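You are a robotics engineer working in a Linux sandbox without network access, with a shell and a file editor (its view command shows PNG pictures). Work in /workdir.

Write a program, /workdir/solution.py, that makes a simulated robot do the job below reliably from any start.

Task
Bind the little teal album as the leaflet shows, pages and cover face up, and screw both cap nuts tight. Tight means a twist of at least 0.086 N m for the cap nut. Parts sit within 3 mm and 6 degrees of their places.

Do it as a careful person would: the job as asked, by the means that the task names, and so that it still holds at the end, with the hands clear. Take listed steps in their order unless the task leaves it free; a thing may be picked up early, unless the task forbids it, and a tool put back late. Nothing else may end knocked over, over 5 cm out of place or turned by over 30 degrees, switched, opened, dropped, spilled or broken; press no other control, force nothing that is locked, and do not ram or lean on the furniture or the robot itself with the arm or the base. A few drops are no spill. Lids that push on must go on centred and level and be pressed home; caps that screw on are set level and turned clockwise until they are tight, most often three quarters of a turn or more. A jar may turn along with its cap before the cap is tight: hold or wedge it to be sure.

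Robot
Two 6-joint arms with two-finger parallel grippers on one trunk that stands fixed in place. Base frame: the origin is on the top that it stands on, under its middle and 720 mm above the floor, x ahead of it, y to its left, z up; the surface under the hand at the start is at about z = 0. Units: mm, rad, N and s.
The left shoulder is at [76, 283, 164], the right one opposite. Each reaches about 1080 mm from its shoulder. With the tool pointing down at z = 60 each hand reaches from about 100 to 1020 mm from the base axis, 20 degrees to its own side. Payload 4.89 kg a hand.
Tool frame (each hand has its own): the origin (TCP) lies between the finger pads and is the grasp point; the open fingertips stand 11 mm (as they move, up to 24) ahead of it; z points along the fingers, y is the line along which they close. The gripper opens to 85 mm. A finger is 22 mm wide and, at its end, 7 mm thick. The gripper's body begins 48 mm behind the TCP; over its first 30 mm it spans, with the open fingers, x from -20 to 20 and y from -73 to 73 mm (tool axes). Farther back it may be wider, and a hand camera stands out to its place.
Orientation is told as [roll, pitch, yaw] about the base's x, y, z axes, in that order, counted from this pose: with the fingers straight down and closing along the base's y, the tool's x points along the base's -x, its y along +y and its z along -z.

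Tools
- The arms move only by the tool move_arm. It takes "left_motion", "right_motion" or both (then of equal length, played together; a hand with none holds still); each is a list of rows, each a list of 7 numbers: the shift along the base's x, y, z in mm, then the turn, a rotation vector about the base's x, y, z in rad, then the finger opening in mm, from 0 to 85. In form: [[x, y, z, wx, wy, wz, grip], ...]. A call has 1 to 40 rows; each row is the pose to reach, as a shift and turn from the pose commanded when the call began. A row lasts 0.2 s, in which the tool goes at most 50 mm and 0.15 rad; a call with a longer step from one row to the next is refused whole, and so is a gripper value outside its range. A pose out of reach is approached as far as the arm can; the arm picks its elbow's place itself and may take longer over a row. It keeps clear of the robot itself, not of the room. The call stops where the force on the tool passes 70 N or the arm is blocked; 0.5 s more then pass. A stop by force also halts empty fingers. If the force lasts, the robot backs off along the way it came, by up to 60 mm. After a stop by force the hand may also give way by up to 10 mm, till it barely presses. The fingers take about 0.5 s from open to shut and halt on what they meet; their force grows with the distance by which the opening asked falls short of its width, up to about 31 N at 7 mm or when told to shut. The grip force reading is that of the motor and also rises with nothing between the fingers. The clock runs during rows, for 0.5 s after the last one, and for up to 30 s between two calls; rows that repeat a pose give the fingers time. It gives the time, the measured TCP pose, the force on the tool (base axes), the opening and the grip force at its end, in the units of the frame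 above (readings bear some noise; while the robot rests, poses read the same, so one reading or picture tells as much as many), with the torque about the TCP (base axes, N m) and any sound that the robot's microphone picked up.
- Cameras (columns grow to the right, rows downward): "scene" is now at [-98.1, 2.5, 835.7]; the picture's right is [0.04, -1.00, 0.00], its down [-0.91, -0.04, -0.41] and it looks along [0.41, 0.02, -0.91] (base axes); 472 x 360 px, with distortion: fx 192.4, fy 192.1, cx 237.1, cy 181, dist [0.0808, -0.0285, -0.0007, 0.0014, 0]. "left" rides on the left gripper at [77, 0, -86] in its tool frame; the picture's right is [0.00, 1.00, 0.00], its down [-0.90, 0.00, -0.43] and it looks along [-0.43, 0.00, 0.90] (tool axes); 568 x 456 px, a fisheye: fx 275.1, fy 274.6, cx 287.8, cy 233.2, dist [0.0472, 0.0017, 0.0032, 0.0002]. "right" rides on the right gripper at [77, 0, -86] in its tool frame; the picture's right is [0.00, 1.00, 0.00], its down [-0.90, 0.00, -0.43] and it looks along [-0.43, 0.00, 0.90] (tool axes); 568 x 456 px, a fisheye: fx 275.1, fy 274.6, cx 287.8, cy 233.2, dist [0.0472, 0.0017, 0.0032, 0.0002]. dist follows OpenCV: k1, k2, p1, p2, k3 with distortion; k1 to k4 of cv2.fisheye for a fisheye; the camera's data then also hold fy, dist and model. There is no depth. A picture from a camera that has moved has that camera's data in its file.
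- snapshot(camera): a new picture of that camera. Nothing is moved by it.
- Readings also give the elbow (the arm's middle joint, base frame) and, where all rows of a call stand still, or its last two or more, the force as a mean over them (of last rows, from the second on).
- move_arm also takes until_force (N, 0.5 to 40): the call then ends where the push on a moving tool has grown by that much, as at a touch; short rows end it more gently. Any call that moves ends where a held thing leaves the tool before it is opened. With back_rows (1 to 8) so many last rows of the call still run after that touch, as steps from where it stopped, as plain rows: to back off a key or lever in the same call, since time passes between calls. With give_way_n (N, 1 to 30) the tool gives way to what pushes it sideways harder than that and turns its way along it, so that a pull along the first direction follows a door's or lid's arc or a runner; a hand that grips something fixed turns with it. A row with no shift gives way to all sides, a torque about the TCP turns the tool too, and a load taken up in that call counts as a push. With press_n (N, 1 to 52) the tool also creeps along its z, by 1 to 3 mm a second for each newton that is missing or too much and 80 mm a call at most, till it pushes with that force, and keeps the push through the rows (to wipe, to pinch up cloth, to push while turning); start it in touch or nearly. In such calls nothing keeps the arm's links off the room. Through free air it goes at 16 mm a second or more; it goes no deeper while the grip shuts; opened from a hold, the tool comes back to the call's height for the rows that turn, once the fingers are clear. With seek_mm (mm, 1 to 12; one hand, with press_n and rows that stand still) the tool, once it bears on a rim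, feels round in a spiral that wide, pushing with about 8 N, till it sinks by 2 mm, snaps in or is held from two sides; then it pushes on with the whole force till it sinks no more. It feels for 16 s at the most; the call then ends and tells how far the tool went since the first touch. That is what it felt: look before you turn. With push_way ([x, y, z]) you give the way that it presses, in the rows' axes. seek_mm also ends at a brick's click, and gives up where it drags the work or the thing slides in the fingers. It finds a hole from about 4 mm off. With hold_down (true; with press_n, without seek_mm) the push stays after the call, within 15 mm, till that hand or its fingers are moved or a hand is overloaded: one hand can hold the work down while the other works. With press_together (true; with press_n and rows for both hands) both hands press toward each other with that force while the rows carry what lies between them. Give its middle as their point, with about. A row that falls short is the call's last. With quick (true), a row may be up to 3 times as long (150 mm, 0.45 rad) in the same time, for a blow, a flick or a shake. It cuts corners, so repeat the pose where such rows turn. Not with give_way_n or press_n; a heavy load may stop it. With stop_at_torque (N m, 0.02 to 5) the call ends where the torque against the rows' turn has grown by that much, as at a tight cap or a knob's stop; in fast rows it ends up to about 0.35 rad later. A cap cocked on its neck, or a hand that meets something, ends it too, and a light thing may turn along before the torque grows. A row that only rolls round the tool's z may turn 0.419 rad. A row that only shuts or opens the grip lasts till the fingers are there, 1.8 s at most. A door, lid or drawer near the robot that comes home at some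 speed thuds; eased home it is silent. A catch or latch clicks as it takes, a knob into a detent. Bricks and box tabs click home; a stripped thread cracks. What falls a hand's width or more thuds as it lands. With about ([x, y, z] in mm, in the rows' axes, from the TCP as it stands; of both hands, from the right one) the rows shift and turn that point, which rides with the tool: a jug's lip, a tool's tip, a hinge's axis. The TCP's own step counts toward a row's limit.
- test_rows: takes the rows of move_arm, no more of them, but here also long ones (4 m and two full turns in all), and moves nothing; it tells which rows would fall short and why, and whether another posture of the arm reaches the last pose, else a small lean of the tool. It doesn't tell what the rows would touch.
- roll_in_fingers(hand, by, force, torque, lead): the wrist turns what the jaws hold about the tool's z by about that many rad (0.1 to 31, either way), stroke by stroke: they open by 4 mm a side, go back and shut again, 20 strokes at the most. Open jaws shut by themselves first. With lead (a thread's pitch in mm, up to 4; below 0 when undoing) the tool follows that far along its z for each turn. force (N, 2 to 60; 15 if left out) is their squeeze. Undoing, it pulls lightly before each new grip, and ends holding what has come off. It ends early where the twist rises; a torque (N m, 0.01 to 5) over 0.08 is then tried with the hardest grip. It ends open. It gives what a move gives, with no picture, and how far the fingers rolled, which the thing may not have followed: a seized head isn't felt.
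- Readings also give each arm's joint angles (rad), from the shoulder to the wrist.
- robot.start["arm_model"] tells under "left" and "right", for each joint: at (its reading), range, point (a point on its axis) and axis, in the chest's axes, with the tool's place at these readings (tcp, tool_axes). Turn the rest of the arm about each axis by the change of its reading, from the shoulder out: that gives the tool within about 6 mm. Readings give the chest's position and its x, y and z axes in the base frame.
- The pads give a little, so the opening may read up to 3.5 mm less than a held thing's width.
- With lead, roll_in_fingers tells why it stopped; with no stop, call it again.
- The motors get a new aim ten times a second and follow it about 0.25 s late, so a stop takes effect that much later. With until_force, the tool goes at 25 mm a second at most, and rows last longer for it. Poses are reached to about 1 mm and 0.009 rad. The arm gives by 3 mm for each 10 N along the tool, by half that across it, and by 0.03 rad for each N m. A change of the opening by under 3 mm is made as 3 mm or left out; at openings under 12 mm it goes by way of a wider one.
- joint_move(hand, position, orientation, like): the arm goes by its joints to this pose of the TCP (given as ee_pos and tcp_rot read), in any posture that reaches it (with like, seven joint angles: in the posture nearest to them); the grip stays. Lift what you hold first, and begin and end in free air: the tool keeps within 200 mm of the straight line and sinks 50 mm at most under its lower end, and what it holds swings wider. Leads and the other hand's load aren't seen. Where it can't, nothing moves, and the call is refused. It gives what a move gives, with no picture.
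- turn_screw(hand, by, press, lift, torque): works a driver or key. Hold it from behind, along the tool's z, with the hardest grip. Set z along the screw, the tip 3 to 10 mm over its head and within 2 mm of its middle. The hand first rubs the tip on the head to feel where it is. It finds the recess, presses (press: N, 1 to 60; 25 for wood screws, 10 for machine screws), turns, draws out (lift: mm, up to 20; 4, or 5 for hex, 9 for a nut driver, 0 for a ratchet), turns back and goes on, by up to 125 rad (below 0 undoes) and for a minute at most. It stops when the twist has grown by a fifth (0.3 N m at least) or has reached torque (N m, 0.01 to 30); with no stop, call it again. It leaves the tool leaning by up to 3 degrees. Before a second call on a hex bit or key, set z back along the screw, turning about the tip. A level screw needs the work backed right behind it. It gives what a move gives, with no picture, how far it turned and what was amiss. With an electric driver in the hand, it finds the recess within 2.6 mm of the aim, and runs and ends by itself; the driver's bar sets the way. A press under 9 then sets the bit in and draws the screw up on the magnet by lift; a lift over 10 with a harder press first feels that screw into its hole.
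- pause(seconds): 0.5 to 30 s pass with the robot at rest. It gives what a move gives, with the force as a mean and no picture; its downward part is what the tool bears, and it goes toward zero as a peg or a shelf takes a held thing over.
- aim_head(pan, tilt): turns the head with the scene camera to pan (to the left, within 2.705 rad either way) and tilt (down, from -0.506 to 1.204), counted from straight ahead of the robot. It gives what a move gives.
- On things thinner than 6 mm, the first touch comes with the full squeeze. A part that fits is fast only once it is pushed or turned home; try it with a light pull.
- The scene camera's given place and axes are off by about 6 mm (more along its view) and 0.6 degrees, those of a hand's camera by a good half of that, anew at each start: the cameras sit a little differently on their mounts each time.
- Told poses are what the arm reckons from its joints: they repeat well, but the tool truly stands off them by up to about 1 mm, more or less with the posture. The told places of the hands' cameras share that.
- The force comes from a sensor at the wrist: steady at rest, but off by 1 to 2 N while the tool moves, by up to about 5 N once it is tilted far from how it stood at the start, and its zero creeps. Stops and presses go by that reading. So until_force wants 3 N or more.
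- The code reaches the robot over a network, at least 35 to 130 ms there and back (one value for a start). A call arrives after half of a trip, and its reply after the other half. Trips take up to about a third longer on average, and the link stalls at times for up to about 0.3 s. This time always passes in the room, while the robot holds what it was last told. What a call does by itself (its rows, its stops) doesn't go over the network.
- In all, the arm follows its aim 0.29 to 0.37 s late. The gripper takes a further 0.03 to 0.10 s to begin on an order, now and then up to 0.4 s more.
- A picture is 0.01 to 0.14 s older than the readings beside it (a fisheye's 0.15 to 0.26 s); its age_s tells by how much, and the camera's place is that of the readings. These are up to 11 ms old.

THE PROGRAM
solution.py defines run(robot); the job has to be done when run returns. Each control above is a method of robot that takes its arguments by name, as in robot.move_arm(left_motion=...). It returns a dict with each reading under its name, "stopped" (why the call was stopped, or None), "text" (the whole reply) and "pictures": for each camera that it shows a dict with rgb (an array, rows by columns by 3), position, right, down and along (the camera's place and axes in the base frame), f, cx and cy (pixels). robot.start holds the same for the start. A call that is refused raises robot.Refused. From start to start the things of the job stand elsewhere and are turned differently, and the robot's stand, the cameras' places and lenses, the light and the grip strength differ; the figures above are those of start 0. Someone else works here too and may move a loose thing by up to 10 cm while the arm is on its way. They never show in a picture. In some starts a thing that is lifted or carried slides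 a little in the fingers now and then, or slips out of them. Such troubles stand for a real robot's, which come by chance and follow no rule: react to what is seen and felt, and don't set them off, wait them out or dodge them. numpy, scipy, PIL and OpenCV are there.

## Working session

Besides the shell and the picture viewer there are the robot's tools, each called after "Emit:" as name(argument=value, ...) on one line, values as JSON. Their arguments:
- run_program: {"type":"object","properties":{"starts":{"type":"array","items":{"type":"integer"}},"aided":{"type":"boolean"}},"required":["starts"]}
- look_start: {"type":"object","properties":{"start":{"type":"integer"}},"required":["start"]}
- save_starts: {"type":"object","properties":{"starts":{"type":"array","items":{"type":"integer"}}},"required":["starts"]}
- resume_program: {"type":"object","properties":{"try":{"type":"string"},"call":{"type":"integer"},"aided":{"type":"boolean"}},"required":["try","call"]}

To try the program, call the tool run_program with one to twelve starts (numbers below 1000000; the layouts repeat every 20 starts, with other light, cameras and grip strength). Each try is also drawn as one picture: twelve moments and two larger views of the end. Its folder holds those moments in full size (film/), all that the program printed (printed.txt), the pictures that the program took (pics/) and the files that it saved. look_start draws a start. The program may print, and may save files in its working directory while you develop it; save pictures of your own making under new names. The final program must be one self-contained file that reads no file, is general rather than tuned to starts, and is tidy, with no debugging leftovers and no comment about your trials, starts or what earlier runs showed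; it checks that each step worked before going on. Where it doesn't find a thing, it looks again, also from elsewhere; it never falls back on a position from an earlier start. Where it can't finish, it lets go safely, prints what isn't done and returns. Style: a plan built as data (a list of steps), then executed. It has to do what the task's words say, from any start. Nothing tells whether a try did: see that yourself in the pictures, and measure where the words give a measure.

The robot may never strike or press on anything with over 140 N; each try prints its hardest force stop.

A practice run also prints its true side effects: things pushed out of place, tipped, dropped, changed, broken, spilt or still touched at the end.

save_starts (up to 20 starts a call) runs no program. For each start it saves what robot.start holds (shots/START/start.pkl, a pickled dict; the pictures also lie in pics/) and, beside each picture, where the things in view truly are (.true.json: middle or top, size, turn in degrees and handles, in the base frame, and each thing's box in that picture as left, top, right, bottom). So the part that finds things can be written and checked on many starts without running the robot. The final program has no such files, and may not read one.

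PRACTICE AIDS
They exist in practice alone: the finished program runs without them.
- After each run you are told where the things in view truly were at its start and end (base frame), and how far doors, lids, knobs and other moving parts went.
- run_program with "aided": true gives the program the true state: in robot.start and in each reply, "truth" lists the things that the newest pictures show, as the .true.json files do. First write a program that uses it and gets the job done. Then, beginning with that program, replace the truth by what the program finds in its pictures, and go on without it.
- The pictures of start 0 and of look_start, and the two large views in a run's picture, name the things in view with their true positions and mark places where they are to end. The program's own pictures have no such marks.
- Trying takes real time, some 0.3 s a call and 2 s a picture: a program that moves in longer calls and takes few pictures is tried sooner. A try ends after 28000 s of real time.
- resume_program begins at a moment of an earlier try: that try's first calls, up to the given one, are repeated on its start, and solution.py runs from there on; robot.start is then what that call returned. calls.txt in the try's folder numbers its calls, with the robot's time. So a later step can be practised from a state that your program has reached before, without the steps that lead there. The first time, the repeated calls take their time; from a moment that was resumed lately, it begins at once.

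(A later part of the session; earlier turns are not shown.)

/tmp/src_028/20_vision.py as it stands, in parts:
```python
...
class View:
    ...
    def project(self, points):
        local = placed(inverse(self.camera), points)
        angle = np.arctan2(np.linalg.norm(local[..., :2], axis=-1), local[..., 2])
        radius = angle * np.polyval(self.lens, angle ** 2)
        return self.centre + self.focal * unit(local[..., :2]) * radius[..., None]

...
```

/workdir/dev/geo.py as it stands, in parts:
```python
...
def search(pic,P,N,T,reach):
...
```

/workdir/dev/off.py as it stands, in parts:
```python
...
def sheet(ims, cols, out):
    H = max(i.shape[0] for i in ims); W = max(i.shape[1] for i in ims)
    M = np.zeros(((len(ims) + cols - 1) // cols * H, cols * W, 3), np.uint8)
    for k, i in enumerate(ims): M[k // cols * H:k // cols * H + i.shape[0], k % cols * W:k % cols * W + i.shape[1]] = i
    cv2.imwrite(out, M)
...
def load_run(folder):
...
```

```bash
cd /workdir && cat runs/032_start20/log.txt | cut -c1-200 | head -220
```

```text
[0] ===== find the album and its parts
[10] feel stopped in row 10 (right hand): the force on the tool changed by as mu [242.05 -14.84  33.2 ] hd 89.82 lean [0.  0.1] [0.1, -0.3, 1.1]
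[10] jig right [250.02 -14.86   9.1 ] hd -90.04 lean [-0. -0.] 0.96 [-1.35 -0.23  2.13]
[14] feel stopped in row 9 (left hand): the force on the tool changed by as much [242.89 -15.41  32.9 ] hd 89.99 lean [-0.  -0.1] [-0.1, 0.0, 0.8]
[14] jig left [250.81 -15.12   8.8 ] hd -90.05 lean [-0.  0.] 0.95 [ 2.51  1.96 -0.69]
[14] board [289.96 -15.07   5.8 ] hd -90.04 lean [-0.  0.] leaflet [423.96 -15.17  -0.2 ] hd -90.04 lean [-0.  0.]
[14] found yellow page [ 367.19 -146.9    17.84] hd -104.73 lean [ 7.  -0.5] 0.98
[14] found spacer strip [ 264.   -297.57   22.92] hd 171.37 lean [-0.6  0.2] 1.0
[14] found spacer strip [183.33 208.12  10.14] hd -16.72 lean [-0.1  0.1] 0.93
[14] found pink page [277.95 347.68  15.31] hd -122.39 lean [ 0.1 -6.5] 0.92
[14] found cream page [339.22 182.64  16.56] hd 138.84 lean [ 6.7 -0.3] 0.96
[14] found front cover [ 239.84 -344.84   19.43] hd -88.03 lean [0.1 0.6] 0.74
[14] found cap nut [ 397.75 -249.57   19.31] hd 0.00 lean [-0.  0.] 0.94
[14] found cap nut [ 252.07 -132.61   18.74] hd 0.00 lean [0. 0.] 0.87
[14] ===== thread the yellow page onto the posts
   <cp 0 t=77.1>
[15] inspect yellow page [ 367.29 -147.06   17.44] hd -104.67 lean [ 7.8 -0.1] 0.98
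[15] grasp [ 373.55 -125.16   35.89] hd -104.67 lean [ 7.8 -0.1] open 64.0 grounded False cost 0.34
[16] last look [ 367.28 -147.07   17.43] hd -104.72 lean [ 7.6 -1. ] 0.86
[16] feel None [ 373.45 -125.34   39.6 ] hd -104.71 lean [ 7.6 -0.9] [0.2, -0.3, 0.3]
[16] feel None [ 373.75 -125.34   35.7 ] hd -104.71 lean [ 7.7 -0.8] [-0.3, -0.3, 0.3]
[16] gripped opening 55.7 force 18.0 [0.0, -0.2, 0.2] short -0.19
[17] in hand [-25.42   0.27 -15.01] hd 179.81 lean [-0.   0.9] 0.85 was [-24.89   0.   -15.1 ] hd -179.99 lean [-0.  0.] opening 55.7
[18] in hand [-25.29   0.26 -14.88] hd 179.71 lean [0.  1.3] 0.88 was [-25.42   0.27 -15.01] hd 179.81 lean [-0.   0.9] opening 55.7
[19] in hand [-25.29   0.25 -14.8 ] hd 179.69 lean [-0.1  1.5] 0.9 was [-25.29   0.26 -14.88] hd 179.71 lean [0.  1.3] opening 55.7
[19] line up [-0.34 -0.18  0.02 -0.79 -0.18 -0.05] nudge [0. 0. 0.]
[20] in hand [-25.27   0.25 -14.79] hd 179.68 lean [-0.1  1.5] 0.9 was [-25.29   0.25 -14.8 ] hd 179.69 lean [-0.1  1.5] opening 55.7
[20] line up [ 0.67 -0.07  0.57  0.22 -0.07  0.42] nudge [-0.34 -0.11  0.  ]
[21] in hand [-25.26   0.23 -14.77] hd 179.68 lean [-0.1  1.5] 0.89 was [-25.27   0.25 -14.79] hd 179.68 lean [-0.1  1.5] opening 55.7
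[21] line up [-0.07  0.55 -0.46  0.19  0.55 -0.61] nudge [-0.07 -0.15  0.  ]
[22] in hand [-25.27   0.26 -14.77] hd 179.68 lean [-0.1  1.5] 0.9 was [-25.26   0.23 -14.77] hd 179.68 lean [-0.1  1.5] opening 55.7
[22] line up [-0.49 -0.22 -0.3  -0.22 -0.22 -0.43] nudge [-0.04  0.18  0.  ]
[23] in hand [-25.27   0.25 -14.79] hd 179.67 lean [-0.1  1.5] 0.89 was [-25.27   0.26 -14.77] hd 179.68 lean [-0.1  1.5] opening 55.7
[23] line up [-0.6  -0.32 -0.09 -0.32 -0.32 -0.21] nudge [-0.25  0.05  0.  ]
[23] feel None [250.15  10.46  30.8 ] hd -89.87 lean [1.4 0.1] [-0.2, 0.1, 0.0]
[24] in hand [-25.32   0.22 -14.78] hd 179.68 lean [-0.2  1.5] 0.83 was [-25.27   0.25 -14.79] hd 179.67 lean [-0.1  1.5] opening 55.7
[24] lowered [250.25 -14.73  15.31] hd -90.22 lean [-0.1 -0.1] holes [-40.07  20.35   6.2   39.93  20.1    6.33]
[25] on posts? [250.37 -14.51  11.96] hd -90.08 lean [0.3 0.4] 0.92 rise [0.91 0.52]
[25] ===== thread the spacer strip onto the posts
   <cp 1 t=140.6>
[27] inspect spacer strip [ 264.03 -297.68   22.59] hd 171.40 lean [ 1.5 -0.2] 1.0
[27] grasp [ 288.68 -301.9    41.17] hd 171.40 lean [ 1.5 -0.2] open 22.0 grounded False cost 0.3
[28] last look [ 264.45 -297.72   23.4 ] hd 171.44 lean [-2.6  1.6] 0.68
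[28] feel None [ 288.85 -302.64   45.6 ] hd 171.41 lean [ 1.4 -0.2] [0.3, -0.6, 0.3]
[28] feel None [ 288.45 -302.24   41.6 ] hd 171.41 lean [ 1.4 -0.2] [0.2, -0.3, 0.1]
[28] gripped opening 14.1 force 19.1 [-0.1, -0.4, 0.1] short 0.4
[29] in hand [-25.24   0.21 -19.07] hd 179.59 lean [0.2 0.2] 0.8 was [-24.8    0.   -18.89] hd 180.00 lean [0.2 0. ] opening 14.1
[30] in hand [-25.28   0.12 -19.14] hd 179.63 lean [0.2 0.3] 0.66 was [-25.24   0.21 -19.07] hd 179.59 lean [0.2 0.2] opening 14.1
[31] in hand [-25.28   0.08 -19.18] hd 179.65 lean [0.2 0.3] 0.72 was [-25.28   0.12 -19.14] hd 179.63 lean [0.2 0.3] opening 14.1
[31] line up [ 0.07 -0.23  0.41 -0.12 -0.23  0.35] nudge [0. 0. 0.]
[31] feel None [269.95  10.56  39.2 ] hd -89.59 lean [0.2 0. ] [0.2, -0.5, 0.2]
[32] in hand [-25.53   0.1  -19.02] hd 179.75 lean [0.2 0.3] 0.6 was [-25.28   0.08 -19.18] hd 179.65 lean [0.2 0.3] opening 14.1
[32] lowered [270.09 -15.05  20.46] hd -89.79 lean [-0.1  0.2] holes [-39.82  19.89  11.31  40.17  20.24  11.4 ]
[33] on posts? [270.64 -14.62  14.9 ] hd -89.77 lean [-0.1  0.8] 0.93 rise [0.76 0.84]
[33] ===== thread the pink page onto the posts
   <cp 2 t=183.5>
[34] inspect pink page [277.81 347.66  14.64] hd -122.41 lean [-0.2 -7.6] 0.98
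[34] grasp [283.91 359.32  31.01] hd -123.96 lean [-16.3   5.6] open 64.0 grounded False cost 1.09
[35] last look [277.83 347.73  15.07] hd -122.23 lean [ 0.4 -7.4] 0.97
[35] feel None [284.49 360.79  34.4 ] hd -124.08 lean [-16.4   5.1] [-0.4, -0.5, -0.2]
[35] feel None [283.49 360.09  31.3 ] hd -124.08 lean [-16.4   5.2] [-0.6, -0.5, -0.1]
[35] gripped opening 55.7 force 17.5 [-0.8, -0.4, -0.1] short 0.37
[36] in hand [ -7.71   0.35 -19.82] hd -179.92 lean [ -1.9 -20.6] 0.84 was [ -7.29   0.   -19.23] hd -179.93 lean [ -2.4 -20.6] opening 55.7
[36] MISHAP the left hand was stopped: stopped in row 14 (left hand): the held thing left the tool; the commanded pose is now the measured one
   <cp 3 t=209.6>
[37] on posts? [250.76 -15.02  16.44] hd -90.11 lean [1.3 0.7] 0.0 rise [ 1.32 -0.52]
[38] gone cap nut [ 252.07 -132.61   18.74] hd 0.00 lean [0. 0.] 0.0
[38] found pink page [256.47  65.66  18.25] hd -89.70 lean [1.9 0.1] 0.97
[39] gone cream page [339.22 182.64  16.56] hd 138.84 lean [ 6.7 -0.3] 0.22
[39] found cream page [344.41 151.72  16.45] hd 139.69 lean [ 6.6 -0.3] 0.93
[39] found cap nut [278.73 -18.09  15.74] hd 0.00 lean [ 0. -0.] 0.48
[39] inspect pink page [256.45  65.55  18.1 ] hd -89.70 lean [ 1.3 -0.7] 0.98
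[39] grasp [256.23  73.2   33.58] hd 90.30 lean [ 1.3 -0.7] open 64.0 grounded False cost 0.13
[40] last look [256.19  65.48  17.86] hd -89.72 lean [ 1.2 -0.9] 0.98
[40] feel None [255.79  72.69  37.6 ] hd 90.45 lean [ 1.4 -0.9] [0.0, -0.4, 0.6]
[40] feel None [255.59  73.39  33.7 ] hd 90.45 lean [ 1.4 -0.8] [0.3, -0.2, 0.5]
[40] gripped opening 55.7 force 18.2 [0.3, 0.0, 0.6] short 0.31
[41] in hand [  8.41   0.07 -15.67] hd -0.05 lean [ 0.2 -0.3] 0.9 was [  8.25   0.   -15.79] hd -0.11 lean [ 0.2 -0.2] opening 55.7
[42] in hand [  8.42   0.08 -15.6 ] hd -0.05 lean [ 0.  -0.5] 0.94 was [  8.41   0.07 -15.67] hd -0.05 lean [ 0.2 -0.3] opening 55.7
[43] in hand [  8.38   0.19 -15.4 ] hd 0.01 lean [-0.1 -0.5] 0.94 was [  8.42   0.08 -15.6 ] hd -0.05 lean [ 0.  -0.5] opening 55.7
[43] line up [ 0.08  0.08 -0.42  0.15  0.08 -0.62] nudge [0. 0. 0.]
[43] feel stopped in row 5 (left hand): the force on the tool changed by as much [250.99  -6.71  51.5 ] hd 89.87 lean [ 0.3 -0. ] [-0.2, -0.1, 1.0]
[44] in hand [  8.39   0.2  -15.35] hd 0.01 lean [-0.1 -0.5] 0.95 was [  8.38   0.19 -15.4 ] hd 0.01 lean [-0.1 -0.5] opening 55.7
[44] lowered [251.16 -15.14  35.88] hd -90.09 lean [-0.1  0.1] holes [-39.96  20.38  26.95  40.04  20.33  27.11]
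[45] in hand [  8.4    0.19 -15.42] hd -0.03 lean [-0.3 -0.5] 0.95 was [  8.39   0.2  -15.35] hd 0.01 lean [-0.1 -0.5] opening 55.7
[45] line up [-0.15  0.12  0.04 -0.02  0.12 -0.15] nudge [0. 0. 0.]
[45] feel stopped in row 5 (left hand): the force on the tool changed by as much [250.89  -6.81  51.3 ] hd 89.87 lean [ 0.3 -0. ] [-0.1, 0.0, 1.3]
[46] in hand [  8.39   0.2  -15.36] hd 0.02 lean [-0.2 -0.5] 0.95 was [  8.4    0.19 -15.42] hd -0.03 lean [-0.3 -0.5] opening 55.7
[46] lowered [251.07 -15.2   36.01] hd -90.08 lean [-0.2  0.2] holes [-39.91  20.28  27.03  40.09  20.24  27.24]
[47] in hand [  8.39   0.23 -15.37] hd 0.01 lean [-0.3 -0.5] 0.95 was [  8.39   0.2  -15.36] hd 0.02 lean [-0.2 -0.5] opening 55.7
[47] line up [ 0.24  0.25 -0.43  0.31  0.25  0.03] nudge [0. 0. 0.]
[47] feel stopped in row 5 (left hand): the force on the tool changed by as much [250.59  -8.01  51.1 ] hd 89.93 lean [ 0.8 -0.5] [-0.3, -0.2, 1.1]
[48] in hand [  8.39   0.22 -15.32] hd 0.01 lean [-0.2 -0.5] 0.95 was [  8.39   0.23 -15.37] hd 0.01 lean [-0.3 -0.5] opening 55.7
[48] lowered [250.89 -16.19  35.99] hd -90.09 lean [ 0.3 -0.3] holes [-38.92  20.11  27.52  41.08  20.05  27.09]
[49] in hand [  8.39   0.22 -15.34] hd 0.01 lean [-0.3 -0.4] 0.95 was [  8.39   0.22 -15.32] hd 0.01 lean [-0.2 -0.5] opening 55.7
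[49] line up [ 0.17 -0.33  0.21  0.24 -0.33 -0.01] nudge [0. 0. 0.]
[49] feel stopped in row 4 (left hand): the force on the tool changed by as much [250.89  -5.71  51.3 ] hd 89.87 lean [ 0.3 -0. ] [0.1, -0.2, 0.9]
[50] in hand [  8.39   0.22 -15.31] hd 0.01 lean [-0.2 -0.4] 0.94 was [  8.39   0.22 -15.34] hd 0.01 lean [-0.3 -0.4] opening 55.7
[50] lowered [250.97 -13.97  36.12] hd -90.10 lean [-0.2  0.2] holes [-41.14  20.19  27.14  38.86  20.12  27.37]
[51] in hand [  8.41   0.13 -15.49] hd -0.03 lean [-0.3 -0.5] 0.94 was [  8.39   0.22 -15.31] hd 0.01 lean [-0.2 -0.4] opening 55.7
[51] line up [ 0.61  0.12  0.21  0.75  0.12 -0.09] nudge [0. 0. 0.]
[52] in hand [  8.45   0.14 -15.54] hd -0.06 lean [-0.4 -0.5] 0.95 was [  8.41   0.13 -15.49] hd -0.03 lean [-0.3 -0.5] opening 55.7
[52] line up [-0.29 -0.17  0.14 -0.68 -0.17  0.34] nudge [0.41 0.07 0.  ]
[53] in hand [  8.46   0.13 -15.53] hd -0.05 lean [-0.4 -0.5] 0.95 was [  8.45   0.14 -15.54] hd -0.06 lean [-0.4 -0.5] opening 55.7
[53] line up [0.41 0.03 0.04 0.02 0.03 0.24] nudge [ 0.11 -0.03  0.  ]
[53] feel stopped in row 4 (left hand): the force on the tool changed by as much [250.79  -6.81  51.4 ] hd 90.33 lean [ 0.7 -0.4] [0.0, 0.0, 0.5]
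[54] in hand [  8.47   0.12 -15.53] hd -0.04 lean [-0.3 -0.5] 0.95 was [  8.46   0.13 -15.53] hd -0.05 lean [-0.4 -0.5] opening 55.7
[54] lowered [251.4  -15.15  35.34] hd -89.76 lean [ 0.1 -0.1] holes [-40.07  20.39  26.66  39.92  20.79  26.49]
[55] in hand [  8.41   0.21 -15.45] hd 0.01 lean [-0.3 -0.5] 0.95 was [  8.47   0.12 -15.53] hd -0.04 lean [-0.3 -0.5] opening 55.7
[55] line up [-0.22 -0.13  0.03  0.   -0.13  0.2 ] nudge [0. 0. 0.]
[55] feel stopped in row 5 (left hand): the force on the tool changed by as much [250.29  -6.71  51.1 ] hd 89.82 lean [ 0.7 -0.5] [0.3, -0.5, 0.7]
[56] in hand [  8.43   0.2  -15.39] hd 0.04 lean [-0.2 -0.5] 0.95 was [  8.41   0.21 -15.45] hd 0.01 lean [-0.3 -0.5] opening 55.7
[56] lowered [250.66 -15.22  35.58] hd -90.19 lean [ 0.1 -0.3] holes [-39.85  19.95  26.97  40.15  19.75  26.78]
[56] MISHAP the pink page does not go over the posts
   <cp 4 t=275.6>
[56] lay down pink page [334.96 -15.11   7.8 ] hd -90.04 lean [0. 0.] on edge False
[56] feel stopped in row 12 (left hand): the force on the tool changed by as muc [334.99  -7.21  25.8 ] hd 89.76 lean [ 0.2 -0.2] [0.3, 0.2, 0.4]
[57] gone cap nut [278.73 -18.09  15.74] hd 0.00 lean [ 0. -0.] 0.02
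[57] inspect pink page [335.32 -15.77   7.8 ] hd -90.33 lean [-0. -0.] 1.0
[57] grasp [335.3  -19.05  27.11] hd 89.67 lean [ 9.2 -0.1] open 64.0 grounded True cost 1.58
[58] last look [335.37 -15.75   7.97] hd -90.28 lean [-0.6 -0.8] 1.0
[58] feel None [334.99 -20.01  31.4 ] hd 89.87 lean [ 9.2 -0.1] [0.2, -0.1, 0.4]
[58] feel stopped in row 11 (left hand): the force on the tool changed by as muc [335.59 -18.61  25.2 ] hd 89.87 lean [ 9.2 -0.1] [0.5, 0.1, 0.7]
[58] gripped opening 55.7 force 18.7 [0.3, 1.0, 3.1] short -1.96
[59] in hand [ -0.39   0.14 -18.6 ] hd -0.33 lean [ 0.3 -9.4] 0.87 was [  0.21   0.   -19.52] hd -0.18 lean [ 0.  -9.2] opening 55.7
[60] in hand [ -0.43   0.12 -18.49] hd -0.34 lean [ 0.4 -9.5] 0.86 was [ -0.39   0.14 -18.6 ] hd -0.33 lean [ 0.3 -9.4] opening 55.7
[61] in hand [ -0.48   0.19 -18.39] hd -0.29 lean [ 0.4 -9.6] 0.9 was [ -0.43   0.12 -18.49] hd -0.34 lean [ 0.4 -9.5] opening 55.7
[61] line up [ 0.53  0.29 -0.2   0.34  0.29 -0.2 ] nudge [0. 0. 0.]
[62] in hand [ -0.51   0.2  -18.35] hd -0.29 lean [ 0.3 -9.6] 0.91 was [ -0.48   0.19 -18.39] hd -0.29 lean [ 0.4 -9.6] opening 55.7
[62] line up [-0.42 -0.75  0.13 -0.63 -0.75  0.05] nudge [0.26 0.18 0.  ]
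[63] in hand [ -0.5    0.22 -18.36] hd -0.28 lean [ 0.3 -9.6] 0.88 was [ -0.51   0.2  -18.35] hd -0.29 lean [ 0.3 -9.6] opening 55.7
[63] line up [0.5  0.37 0.33 0.28 0.37 0.26] nudge [-0.05 -0.27  0.  ]
[64] in hand [ -0.49   0.24 -18.35] hd -0.29 lean [ 0.2 -9.6] 0.91 was [ -0.5    0.22 -18.36] hd -0.28 lean [ 0.3 -9.6] opening 55.7
[64] line up [-0.14  0.6   0.01 -0.33  0.6  -0.01] nudge [ 0.18 -0.05  0.  ]
[65] in hand [ -0.49   0.23 -18.31] hd -0.26 lean [ 0.1 -9.6] 0.94 was [ -0.49   0.24 -18.35] hd -0.29 lean [ 0.2 -9.6] opening 55.7
[65] line up [-0.85  0.19  0.61 -0.55  0.19  0.56] nudge [0.04 0.31 0.  ]
[65] feel stopped in row 4 (left hand): the force on the tool changed by as much [251.29 -18.81  53.7 ] hd 89.99 lean [ 9.6 -0. ] [0.3, -0.2, 0.7]
[66] in hand [ -0.52   0.27 -18.22] hd -0.25 lean [ 0.  -9.6] 0.93 was [ -0.49   0.23 -18.31] hd -0.26 lean [ 0.1 -9.6] opening 55.7
[66] lowered [251.36 -15.32  35.58] hd -90.26 lean [-0.  0.] holes [-39.73  20.69  26.75  40.27  20.4   26.81]
[67] in hand [ -0.5    0.25 -18.27] hd -0.29 lean [-0.1 -9.6] 0.93 was [ -0.52   0.27 -18.22] hd -0.25 lean [ 0.  -9.6] opening 55.7
[67] line up [ 0.14  0.2  -0.3   0.48  0.2  -0.29] nudge [0. 0. 0.]
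[68] in hand [ -0.51   0.26 -18.27] hd -0.31 lean [-0.1 -9.6] 0.93 was [ -0.5    0.25 -18.27] hd -0.29 lean [-0.1 -9.6] opening 55.7
[68] line up [ 0.66 -0.05 -0.01  0.32 -0.05 -0.01] nudge [0.19 0.12 0.  ]
[69] in hand [ -0.5    0.23 -18.26] hd -0.33 lean [-0.1 -9.6] 0.94 was [ -0.51   0.26 -18.27] hd -0.31 lean [-0.1 -9.6] opening 55.7
[69] line up [-0.24 -0.16  0.3  -0.55 -0.16  0.33] nudge [0.48 0.09 0.  ]
[70] in hand [ -0.53   0.25 -18.24] hd -0.30 lean [-0.1 -9.6] 0.93 was [ -0.5    0.23 -18.26] hd -0.33 lean [-0.1 -9.6] opening 55.7
[70] line up [ 0.78 -0.4  -0.04  0.43 -0.4   0.  ] nudge [ 0.24 -0.01  0.  ]
[71] in hand [ -0.51   0.28 -18.23] hd -0.28 lean [-0.1 -9.6] 0.94 was [ -0.53   0.25 -18.24] hd -0.30 lean [-0.1 -9.6] opening 55.7
[71] line up [-0.6  -0.28  0.47 -0.24 -0.28  0.45] nudge [ 0.61 -0.25  0.  ]
[71] feel stopped in row 5 (left hand): the force on the tool changed by as much [251.19 -18.61  53.7 ] hd 89.99 lean [ 9.6 -0. ] [0.1, -0.1, 0.7]
[72] in hand [ -0.52   0.27 -18.23] hd -0.30 lean [-0.3 -9.5] 0.9 was [ -0.51   0.28 -18.23] hd -0.28 lean [-0.1 -9.6] opening 55.7
[72] lowered [251.44 -15.02  35.88] hd -90.33 lean [0.1 0.3] holes [-40.    20.83  27.03  40.    20.43  26.94]
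[73] in hand [ -0.5    0.27 -18.3 ] hd -0.29 lean [-0.2 -9.4] 0.94 was [ -0.52   0.27 -18.23] hd -0.30 lean [-0.3 -9.5] opening 55.7
[73] line up [ 0.73  0.11 -0.35  0.39  0.11 -0.05] nudge [0. 0. 0.]
[74] in hand [ -0.47   0.19 -18.34] hd -0.37 lean [-0.2 -9.4] 0.94 was [ -0.5    0.27 -18.3 ] hd -0.29 lean [-0.2 -9.4] opening 55.7
[74] line up [-0.41  0.18 -0.02 -0.65  0.17  0.29] nudge [0.33 0.06 0.  ]
[75] in hand [ -0.46   0.18 -18.46] hd -0.37 lean [-0.1 -9.3] 0.92 was [ -0.47   0.19 -18.34] hd -0.37 lean [-0.2 -9.4] opening 55.7
[75] line up [-0.29  0.16 -0.5  -0.54  0.16 -0.05] nudge [0.02 0.17 0.  ]
[76] in hand [ -0.49   0.22 -18.39] hd -0.33 lean [ 0.  -9.3] 0.9 was [ -0.46   0.18 -18.46] hd -0.37 lean [-0.1 -9.3] opening 55.7
[76] line up [ 0.02 -0.48  0.39  0.45 -0.48  0.17] nudge [-0.23  0.27  0.  ]
[77] in hand [ -0.47   0.23 -18.36] hd -0.31 lean [ 0.1 -9.2] 0.84 was [ -0.49   0.22 -18.39] hd -0.33 lean [ 0.  -9.3] opening 55.7
[77] line up [-0.39  0.53 -0.31 -0.01  0.53 -0.45] nudge [-0.09 -0.02  0.  ]
[77] feel stopped in row 4 (left hand): the force on the tool changed by as much [250.39 -19.61  53.7 ] hd 89.99 lean [ 9.1 -0. ] [0.0, -0.2, 0.5]
[78] in hand [ -0.46   0.18 -18.29] hd -0.37 lean [ 0.2 -9.3] 0.92 was [ -0.47   0.23 -18.36] hd -0.31 lean [ 0.1 -9.2] opening 55.7
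[78] lowered [250.53 -16.27  35.92] hd -90.39 lean [-0.2 -0.1] holes [-38.73  19.96  27.03  41.27  19.49  27.29]
[79] in hand [ -0.53   0.25 -18.18] hd -0.29 lean [ 0.2 -9.4] 0.93 was [ -0.46   0.18 -18.29] hd -0.37 lean [ 0.2 -9.3] opening 55.7
[79] line up [ 0.39 -0.46 -0.18  0.04 -0.46 -0.6 ] nudge [0. 0. 0.]
[80] in hand [ -0.54   0.24 -18.18] hd -0.31 lean [ 0.1 -9.4] 0.94 was [ -0.53   0.25 -18.18] hd -0.29 lean [ 0.2 -9.4] opening 55.7
[80] line up [-0.04  0.54  0.11 -0.36  0.53  0.34] nudge [ 0.13 -0.28  0.  ]
[81] in hand [ -0.53   0.24 -18.19] hd -0.30 lean [ 0.1 -9.5] 0.93 was [ -0.54   0.24 -18.18] hd -0.31 lean [ 0.1 -9.4] opening 55.7
[81] line up [ 0.1  -0.37 -0.23 -0.22 -0.37 -0.04] nudge [0.01 0.04 0.  ]
[81] feel stopped in row 5 (left hand): the force on the tool changed by as much [250.79 -17.81  53.7 ] hd 90.50 lean [9.6 0.1] [0.3, -0.2, 0.9]
[82] in hand [ -0.54   0.27 -18.17] hd -0.28 lean [-0.1 -9.4] 0.92 was [ -0.53   0.24 -18.19] hd -0.30 lean [ 0.1 -9.5] opening 55.7
[82] lowered [251.16 -14.21  35.74] hd -89.80 lean [0.2 0.1] holes [-41.    20.18  27.    39.    20.53  26.78]
[83] in hand [ -0.51   0.27 -18.23] hd -0.28 lean [-0.1 -9.3] 0.93 was [ -0.54   0.27 -18.17] hd -0.28 lean [-0.1 -9.4] opening 55.7
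[83] line up [ 0.19 -0.    0.59  0.54 -0.    0.35] nudge [0. 0. 0.]
[84] in hand [ -0.49   0.19 -18.37] hd -0.36 lean [-0.1 -9.2] 0.91 was [ -0.51   0.27 -18.23] hd -0.28 lean [-0.1 -9.3] opening 55.7
[84] line up [-0.99  0.23  0.44 -0.52  0.23  0.35] nudge [ 0.22 -0.    0.  ]
[85] in hand [ -0.48   0.2  -18.33] hd -0.36 lean [-0.  -9.1] 0.92 was [ -0.49   0.19 -18.37] hd -0.36 lean [-0.1 -9.2] opening 55.7
[85] line up [ 0.41 -0.09  0.11  0.17 -0.09  0.18] nudge [-0.23  0.14  0.  ]
[85] feel stopped in row 5 (left hand): the force on the tool changed by as much [250.79 -18.51  53.3 ] hd 90.50 lean [ 9.1 -0.3] [0.1, -0.1, 0.6]
[86] in hand [ -0.51   0.25 -18.16] hd -0.31 lean [-0.1 -9.2] 0.93 was [ -0.48   0.2  -18.33] hd -0.36 lean [-0.  -9.1] opening 55.7
[86] lowered [251.08 -15.35  35.42] hd -89.85 lean [-0.  -0.4] holes [-39.84  20.12  26.72  40.16  20.41  26.77]
[87] in hand [ -0.49   0.16 -18.34] hd -0.38 lean [-0.1 -9.1] 0.92 was [ -0.51   0.25 -18.16] hd -0.31 lean [-0.1 -9.2] opening 55.7
[87] line up [-0.42  0.15  0.37  0.06  0.14  0.46] nudge [0. 0. 0.]
[87] feel stopped in row 4 (left hand): the force on the tool changed by as much [250.19 -18.71  53.5 ] hd 89.99 lean [9.1 0.1] [-0.1, -0.2, 1.0]
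[88] in hand [ -0.5    0.15 -18.29] hd -0.36 lean [-0.1 -9. ] 0.92 was [ -0.49   0.16 -18.34] hd -0.38 lean [-0.1 -9.1] opening 55.7
[88] lowered [250.38 -15.24  35.78] hd -90.39 lean [0.2 0.1] holes [-39.76  19.81  27.05  40.24  19.33  26.83]
[88] MISHAP the pink page does not go over the posts
   <cp 5 t=364.7>
[88] lay down pink page [334.96 -15.11   7.8 ] hd -90.04 lean [0. 0.] on edge False
[88] feel stopped in row 11 (left hand): the force on the tool changed by as muc [335.09 -18.41  27.3 ] hd 90.50 lean [9.1 0.1] [0.2, 0.0, 0.7]
[89] inspect pink page [335.48 -15.16   7.8 ] hd -89.98 lean [-0. -0.] 1.0
[89] grasp [335.48 -18.43  27.11] hd 90.02 lean [9.2 0. ] open 64.0 grounded True cost 1.58
[90] last look [335.26 -15.25   7.58] hd -89.96 lean [-0.5 -0.6] 1.0
[90] feel None [335.09 -19.71  31.  ] hd 90.10 lean [ 9.  -0.1] [0.4, -0.1, 0.1]
[90] feel stopped in row 11 (left hand): the force on the tool changed by as muc [335.49 -18.81  24.9 ] hd 90.10 lean [ 9.  -0.1] [0.2, 0.2, 0.7]
[90] gripped opening 55.7 force 18.4 [-0.3, -0.3, 3.4] short -2.14
[91] in hand [ -0.45   0.17 -19.51] hd -0.05 lean [ 0.3 -9.6] 0.94 was [ -0.35   0.   -20.03] hd 0.07 lean [-0.1 -9.4] opening 55.7
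[92] in hand [ -0.46   0.16 -19.51] hd -0.07 lean [ 0.4 -9.7] 0.93 was [ -0.45   0.17 -19.51] hd -0.05 lean [ 0.3 -9.6] opening 55.7
[93] in hand [ -0.49   0.27 -19.52] hd 0.08 lean [ 0.5 -9.5] 0.93 was [ -0.46   0.16 -19.51] hd -0.07 lean [ 0.4 -9.7] opening 55.7
[93] line up [-0.18 -0.3  -0.36 -0.4  -0.3  -0.44] nudge [0. 0. 0.]
[94] in hand [ -0.48   0.16 -19.58] hd -0.04 lean [ 0.5 -9.5] 0.93 was [ -0.49   0.27 -19.52] hd 0.08 lean [ 0.5 -9.5] opening 55.7
[94] line up [-0.31 -0.2   0.05  0.31 -0.2  -0.03] nudge [-0.17 -0.18  0.  ]
[94] feel stopped in row 7 (left hand): the force on the tool changed by as much [250.99 -18.81  53.3 ] hd 89.47 lean [9.6 0.3] [0.2, 0.2, 0.2]
[94] MISHAP the pink page slipped out of the fingers
   <cp 6 t=401.1>
[95] on posts? [250.39 -14.54  13.89] hd -90.16 lean [3.6 9.6] 0.48 rise [-2.77 -7.75]
[96] found cap nut [ 258.58 -162.87   17.53] hd 0.00 lean [0. 0.] 0.76
[97] on posts? [250.38 -14.38  13.95] hd -90.17 lean [3.7 9.2] 0.5 rise [-2.44 -7.64]
[97] MISHAP the left hand was stopped: fell short
   <cp 7 t=419.5>
[97] MISHAP the left hand was stopped: fell short
   <cp 8 t=424.0>
[100] gone spacer strip [183.33 208.12  10.14] hd -16.72 lean [-0.1  0.1] 0.04
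[100] found spacer strip [188.83 178.26  10.04] hd -16.52 lean [ 1.4 -0.5] 0.93
[100] found pink page [245.13 -13.15  16.57] hd -92.73 lean [-0.4  0.4] 0.94
[101] inspect pink page [245.23 -13.2   16.35] hd -92.77 lean [-0.5 -0.8] 0.96
[101] grasp [244.15 -29.32  37.63] hd 87.53 lean [20.1 -1.7] open 64.0 grounded False cost 2.58
[102] last look [245.29 -13.38  16.54] hd -92.72 lean [-0.1 -0.3] 0.97
```

```bash
cd /workdir && grep -n "=====\|MISHAP" runs/032_start7/log.txt | head -30; sed -E 's/ +/ /g; s/\[ /[/g; s/ \]/]/g' runs/032_start7/log.txt | grep -v "line up" | awk '/thread the spacer/{c++} c>=1' | grep -E "lowered|on posts|feel|MISHAP|====|drag|wipe|inspect" | cut -c1-210 | head -50
```

```text
1:[0] ===== find the album and its parts
15:[14] ===== thread the yellow page onto the posts
35:[23] ===== thread the spacer strip onto the posts
59:[35] ===== thread the pink page onto the posts
75:[42] ===== thread the spacer strip onto the posts
98:[53] MISHAP the spacer strip does not lie down on the stack
104:[55] MISHAP there was no room to grasp the spacer strip
108:[56] MISHAP the spacer strip is no longer where it was
111:[57] ===== thread the cream page onto the posts
134:[67] ===== thread the front cover onto the posts
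150:[74] ===== screw the first cap nut tight
171:[84] ===== screw the second cap nut tight
180:[88] MISHAP the cap nut had to be stood level first
203:[98] ===== take the hands away
[23] ===== thread the spacer strip onto the posts
[25] inspect spacer strip [217.13 124.67 9.63] hd 25.89 lean [0.9 -4.7] 0.9
[26] feel None [192.73 113.56 30.7] hd -154.22 lean [1.4 -4.8] [-0.3, -0.5, 1.3]
[26] feel None [192.63 113.56 26.3] hd -154.22 lean [1.4 -4.8] [-0.3, -0.2, 0.3]
[33] feel None [319.33 -41.24 39.1] hd 89.87 lean [0.3 0.5] [-0.1, -0.5, 0.7]
[34] lowered [319.09 -66.22 20.17] hd -90.33 lean [0.3 0.3] holes [-40.08 20.28 10.98 39.92 20.16 10.56]
[35] on posts? [319.22 -66.57 14.49] hd -90.34 lean [-0.3 1.2] 0.93 rise [-0.15 0.33]
[35] ===== thread the pink page onto the posts
[36] inspect pink page [450.83 312.26 11.84] hd 2.25 lean [0.3 7.8] 0.95
[37] feel None [437.33 311.46 32.7] hd -177.59 lean [0.8 8.1] [0.1, -0.1, 0.2]
[37] feel None [437.23 311.66 29.4] hd -177.59 lean [0.8 8.1] [0.2, -0.4, 0.3]
[40] feel None [298.53 -50.64 36.1] hd 89.82 lean [0.2 0.2] [-0.5, -0.2, 0.4]
[41] lowered [298.31 -66.37 20.68] hd -90.47 lean [-0. 0.] holes [-39.76 19.6 11.27 40.24 19.28 11.28]
[42] on posts? [298.63 -66.33 17.11] hd -90.37 lean [0.2 0.9] 0.86 rise [0.54 0.28]
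[42] ===== thread the spacer strip onto the posts
[44] inspect spacer strip [430.14 -381.99 9.4] hd 106.74 lean [0. -0.] 1.0
[45] feel None [431.16 -386.8 35.7] hd 106.72 lean [8.8 2.5] [0.6, -0.6, 1.2]
[45] feel stopped in row 9 (right hand): the force on the tool changed by as muc [431.26 -385.8 31.3] hd 106.72 lean [8.8 2.5] [-0.5, -0.3, 1.0]
[48] feel stopped in row 13 (right hand): the force on the tool changed by as mu [321.06 -61.3 50.4] hd -90.22 lean [-9.3 -0.1] [-0.4, -1.0, 0.9]
[49] lowered [320.71 -65.26 28.74] hd -90.10 lean [-0. -0.3] holes [-40.28 20.27 19.82 39.72 20.28 19.86]
[50] on posts? [320.94 -65.15 28.75] hd -89.85 lean [0.7 2.7] 0.91 rise [10.31 9.38]
[50] feel stopped in row 9 (right hand): the force on the tool changed by as muc [320.66 -65.7 52.] hd 89.99 lean [-0. -0.1] [-0.7, -0.4, 1.6]
[51] on posts? [320.75 -65.08 29.04] hd -89.76 lean [0.8 2.7] 0.91 rise [10.69 9.6]
[51] feel stopped in row 10 (right hand): the force on the tool changed by as mu [320.76 -65.3 52.] hd 90.10 lean [-0.2 0.2] [-0.9, 1.1, 1.3]
[52] on posts? [320.51 -65.16 28.68] hd -89.68 lean [0.6 2.1] 0.89 rise [10.23 9.33]
[52] feel stopped in row 9 (right hand): the force on the tool changed by as muc [319.96 -65.8 51.9] hd 89.70 lean [0. -0.] [-0.9, -0.5, 1.1]
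[53] on posts? [320.58 -64.99 28.6] hd -89.61 lean [0.8 1.4] 0.9 rise [10.25 9.14]
[53] feel stopped in row 9 (right hand): the force on the tool changed by as muc [321.16 -65.2 51.9] hd 89.87 lean [0.1 -0.] [-0.8, -0.5, 1.5]
[53] MISHAP the spacer strip does not lie down on the stack
[55] inspect spacer strip [320.68 -65.68 21.29] hd -90.50 lean [0.5 -5.5] 0.66
[55] drag spacer strip [320.68 -65.68 44.93] hd 180.00 lean [0. -0.] by [25. 0. 0.]
[55] feel stopped in row 17 (right hand): the force on the tool changed by as mu [320.66 -65.4 42.8] hd -180.00 lean [0.1 0.2] [0.0, -0.3, 1.0]
[55] wipe None [345.86 -66.2 40.6] hd -180.00 lean [0.1 0.2] [-1.4, -0.2, -0.7]
[55] MISHAP there was no room to grasp the spacer strip
[56] MISHAP the spacer strip is no longer where it was
[57] on posts? [320.57 -65.58 19.52] hd -90.12 lean [0.1 2.] 0.95 rise [0.71 0.53]
[57] ===== thread the cream page onto the posts
[58] inspect cream page [383.04 132.09 14.77] hd 174.63 lean [12.9 -1.8] 1.0
[59] feel None [423.53 125.86 36.7] hd 176.79 lean [9.7 13.6] [0.4, -0.5, -0.1]
[59] feel stopped in row 10 (left hand): the force on the tool changed by as muc [422.43 125.76 31.8] hd 176.79 lean [9.7 13.5] [0.3, -0.3, 0.0]
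[65] feel None [297.73 -26.04 45.7] hd -91.08 lean [-14.8 -4.2] [-0.7, 0.5, 0.1]
[66] lowered [299.41 -66. 27.54] hd -90.19 lean [-0.1 0.2] holes [-40.24 20.5 18. 39.76 20.58 18.13]
[67] on posts? [299.5 -65.81 22.43] hd -90.07 lean [0.6 0.3] 0.94 rise [1.33 0.52]
[67] feel stopped in row 9 (left hand): the force on the tool changed by as much [318.83 -66.24 45.2] hd 89.59 lean [0. -0.] [-0.1, 0.0, 1.1]
[67] ===== thread the front cover onto the posts
[68] inspect front cover [290.05 -395.48 18.55] hd -88.09 lean [0.2 0.4] 0.97
[69] feel None [290.56 -400.2 37.8] hd 91.99 lean [15. 0.1] [-0.2, -0.5, -0.5]
[69] feel None [290.66 -399.5 33.5] hd 91.99 lean [15. 0.1] [1.0, 0.2, -0.3]
[72] feel None [300.36 -69.7 44.1] hd 89.99 lean [15. 0.1] [0.5, 0.6, 0.1]
[73] lowered [300.42 -65.39 29.26] hd -90.05 lean [0. 0.] holes [-40.14 19.94 20.38 39.86 20.03 20.31]
```

```bash
cd /workdir && cat > dev/t11.py <<'E'
import re,glob,numpy as np
for f in sorted(glob.glob('/workdir/runs/0[23]*/log.txt')):
    step=''
    for l in open(f):
        if '=====' in l: step=l.split('=====')[1].strip()[11:22]
        m=re.search(r'in hand \[(.*?)\] hd (\S+) lean \[(.*?)\] (\S+) was \[(.*?)\] hd (\S+) lean \[(.*?)\]',l)
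        if m:
            a,la,b,lb=(np.array(m[i].split(),float) for i in (1,3,5,7))
            if np.abs(a-b).max()>2 or np.abs(la-lb).max()>3.5: print(f.split('/')[-2],l.split()[0],step,(a-b).round(1),(la-lb).round(1),m[4])
E
python3 dev/t11.py | tail -40; grep -c "left the tool\|slipped out" runs/0[23]*/log.txt | grep -v ":0"
```

```text
021_start5 [32] spacer stri [-2.1 -0.2  3.5] [-0.1  1.7] 0.82
027_start15 [87] econd cap n [ 0.4  0.  -2.1] [0. 0.] 0.76
028_start10 [40] pink page o [-0.1  0.1 -2. ] [0.6 3. ] 0.94
028_start13 [50] spacer stri [-0.8  0.1  2.7] [-0.7 -0.5] 0.82
028_start14 [18] yellow page [ 0.2 -0.1 -2.5] [-0.2  3.9] 0.91
028_start14 [60] front cover [ 2.   0.  -6.2] [ 0.3 -8.8] 0.8
028_start16 [31] spacer stri [-0.8  0.1  6. ] [0.4 9.1] 0.66
028_start8 [32] spacer stri [-1.1 -0.1  2.5] [-0.2  1.5] 0.79
030_start10 [21] cream page  [-0.  -0.1  0.7] [0.  4.2] 0.91
032_start17 [65] front cover [ 0.8  0.  -3.4] [-0.1 -1.9] 0.84
032_start25 [47] spacer stri [-2.7 -0.   2.6] [0.1 0.6] 0.75
032_start38 [51] spacer stri [ 0.1 -0.2  2.5] [1.  2.3] 0.82
runs/027_start1/log.txt:1
runs/027_start15/log.txt:3
runs/028_start10/log.txt:2
runs/028_start13/log.txt:1
runs/028_start17/log.txt:3
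runs/030_start10/log.txt:3
runs/032_start20/log.txt:2
runs/033_start20/log.txt:1
```

```bash
cd /workdir && cat dev/pv.py; cat > dev/t12.py <<'E'
from off import *
V,_=load_run('/workdir/runs/032_start7')
ims=[]
for i in (13,48,49,53,54):
    v=V[i]; c=v.project(np.array([[320.,-65,24]]))[0].astype(int)
    im=np.clip(v.rgb,0,255).astype(np.uint8)[...,::-1]
    x0=max(0,c[0]-120); y0=max(0,c[1]-75)
    ims.append(cv2.resize(im[y0:y0+150,x0:x0+240],None,fx=3.2,fy=3.2,interpolation=cv2.INTER_CUBIC))
sheet(ims,2,'/workdir/m.png')
E
cd dev && python3 t12.py
```

```text
"""pv.py run scale cols idx... : montage of the program's pictures by log index (1-based)"""
import sys, glob, cv2, numpy as np
run=sys.argv[1]; sc=float(sys.argv[2]); cols=int(sys.argv[3])
files = sorted((f for f in glob.glob(f'/workdir/runs/{run}/pics/*.png') if not f.split('/')[-1].startswith('000_') and 'scene' not in f), key=lambda f: int(f.split('/')[-1].split('_')[0]))
import pickle, os
if os.path.exists(f'/workdir/runs/{run}/meta.pkl'):
    n=len(pickle.load(open(f'/workdir/runs/{run}/meta.pkl','rb'))['views']); files=files[len(files)-n:]
crop=None; idx=[]
for a in sys.argv[4:]:
    if ',' in a: crop=[int(x) for x in a.split(',')]
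    else: idx.append(int(a))
ims=[]
for i in idx:
    im=cv2.imread(files[i-1])
    if crop: im=im[crop[1]:crop[3],crop[0]:crop[2]]
    im=cv2.resize(im,None,fx=sc,fy=sc,interpolation=cv2.INTER_CUBIC if sc>=1 else cv2.INTER_AREA)
    cv2.putText(im,f'{i} '+files[i-1].split('/')[-1][:-4],(5,15),0,0.5,(0,255,255),1)
    ims.append(im)
H=max(i.shape[0] for i in ims); W=max(i.shape[1] for i in ims)
rows=(len(ims)+cols-1)//cols
M=np.zeros((rows*H,cols*W,3),np.uint8)
for k,i in enumerate(ims):
    M[k//cols*H:k//cols*H+i.shape[0],k%cols*W:k%cols*W+i.shape[1]]=i
cv2.imwrite('/workdir/m.png',M)
```

View /workdir/m.png

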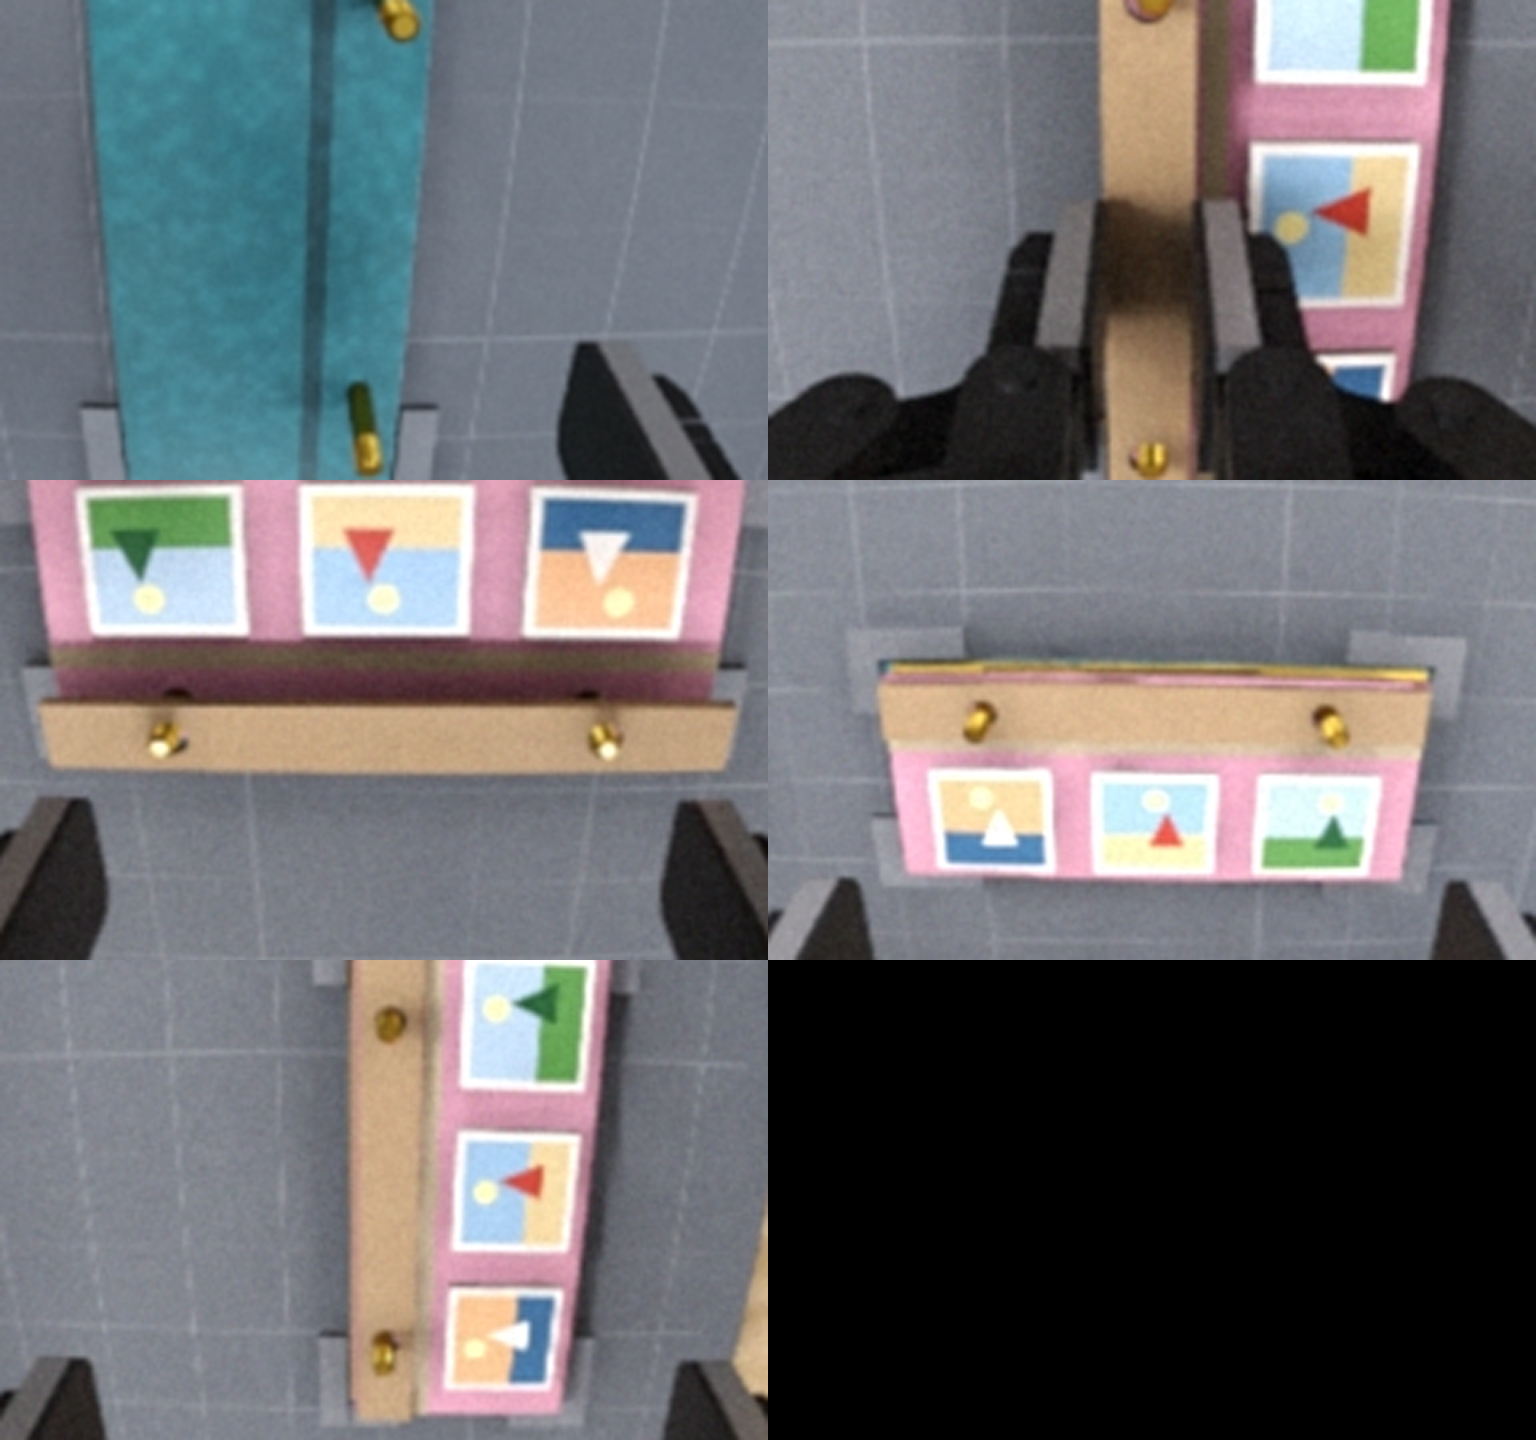

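```bash
cd /workdir && grep -n "" runs/032_start20/calls.txt | awk -F'[ :]+' '1' | sed -n '1,3p'; grep -E " (41[0-9]|42[0-9])\.[0-9]" runs/032_start20/calls.txt | cut -c1-250 | head; ls runs/032_start20; grep -h -B2 "nut bottom" runs/032_*/log.txt | grep -E "feel|nut bottom" | sed -E 's/ +/ /g; s/stopped in.*by as m?u?c?h?/TOUCH/; s/hd.*\] \[/[/' | paste - - | cut -c1-170
```

```text
1:1 3.3 s move_arm
2:2 6.4 s move_arm
3:3 9.2 s move_arm
296 410.0 s snapshot
297 410.3 s test_rows
298 414.4 s move_arm
299 414.5 s snapshot
300 414.7 s test_rows
301 419.5 s move_arm
302 422.1 s move_arm
303 424.0 s move_arm
304 424.1 s test_rows
305 428.3 s move_arm
calls.txt
film
film.png
log.txt
meta.pkl
pics
printed.txt
solution.py
states.pkl
[73] feel TOUCH [320.54 -25.84 56. ] [0.2, -0.3, 1.0]	[74] nut bottom over tip -3.684523078344938 [ 0.06 -0.49]
[90] feel TOUCH [ 320.34 -105.54 55.7 ] [0.2, 0.2, 0.8]	[91] nut bottom over tip -4.165337797628538 [ 0.36 -0.29]
[88] feel TOUCH [320.84 -25.47 56.1 ] [0.2, 0.2, 0.6]	[89] nut bottom over tip -3.8678590463309277 [ 0.04 -0.36]
[98] feel TOUCH [ 321.74 -104.77 56.5 ] [-0.1, -0.1, 0.5]	[99] nut bottom over tip -3.836383761822674 [0.1 0.08]
[78] feel TOUCH [320.13 -25.16 56.4 ] [0.3, 0.5, 1.0]	[79] nut bottom over tip -3.6365133924348285 [0.26 0.36]
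[92] feel TOUCH [ 320.53 -106.16 56.5 ] [0.2, 0.0, 0.9]	[93] nut bottom over tip -3.739211655079096 [ 0.19 -0.36]
[70] feel TOUCH [320.86 -25.58 57.1 ] [0.2, 0.1, 1.1]	[71] nut bottom over tip -4.19060019631236 [ 0.19 -0.21]
[84] feel TOUCH [ 321.36 -105.48 56.2 ] [-0.3, 0.1, 1.0]	[85] nut bottom over tip -3.994021086873154 [ 0.09 -0.12]
[72] feel TOUCH [320.74 -24.95 56.2 ] [0.1, -0.5, 0.4]	[73] nut bottom over tip -4.072622865532715 [0.13 0.02]
[82] feel TOUCH [ 321.24 -104.95 56.5 ] [-0.4, -0.8, 0.1]	[83] nut bottom over tip -4.275129306467662 [ 0.13 -0.18]
[89] feel TOUCH [319.62 -26.38 56.4 ] [0.0, -0.1, 0.6]	[90] nut bottom over tip -3.9492483493935424 [0.16 0.32]
[100] feel TOUCH [ 319.82 -105.78 56.3 ] [-0.1, -0.8, 0.7]	[101] nut bottom over tip -3.894138330542077 [ 0.15 -0.16]
[70] feel TOUCH [320.29 -25.85 55.8 ] [1.1, -0.1, 1.0]	[71] nut bottom over tip -3.9592317258942273 [-0.1 -0.35]
[85] feel TOUCH [ 320.49 -105.85 55.8 ] [1.0, -0.1, 0.6]	[86] nut bottom over tip -4.164033694342692 [-0.06 0.1 ]
[83] feel TOUCH [320.65 25.07 57.5 ] [-0.6, 0.1, 1.6]	[84] nut bottom over tip -3.3163693844164897 [-0.11 -0.05]
[94] feel TOUCH [320.95 -55.63 56.7 ] [0.0, 1.5, 0.6]	[95] nut bottom over tip -4.2275361409244 [0.3 0.42]
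[90] feel TOUCH [319.32 -24.25 56.1 ] [0.6, 0.2, 1.6]	[91] nut bottom over tip -4.0487881382960325 [-0.23 0.09]
[100] feel TOUCH [ 321.62 -105.85 56.3 ] [0.0, -0.3, 0.7]	[101] nut bottom over tip -4.113911401269071 [ 0.28 -0.39]
[81] feel TOUCH [320.76 -25. 56.4 ] [0.7, 0.1, 0.6]	[82] nut bottom over tip -3.60253573504405 [0.04 0.62]
[95] feel TOUCH [ 321.66 -105.8 56.7 ] [-0.4, -0.8, 1.0]	[96] nut bottom over tip -3.4032498238480073 [-0.17 0.36]
[73] feel TOUCH [319.83 -24.92 56.9 ] [-0.2, 0.2, 1.3]	[74] nut bottom over tip -3.0314015013613016 [0.07 0.49]
[87] feel TOUCH [ 320.23 -105.12 57.6 ] [-0.5, -0.3, 1.4]	[88] nut bottom over tip -3.148971342279914 [-0.14 -0.34]
```

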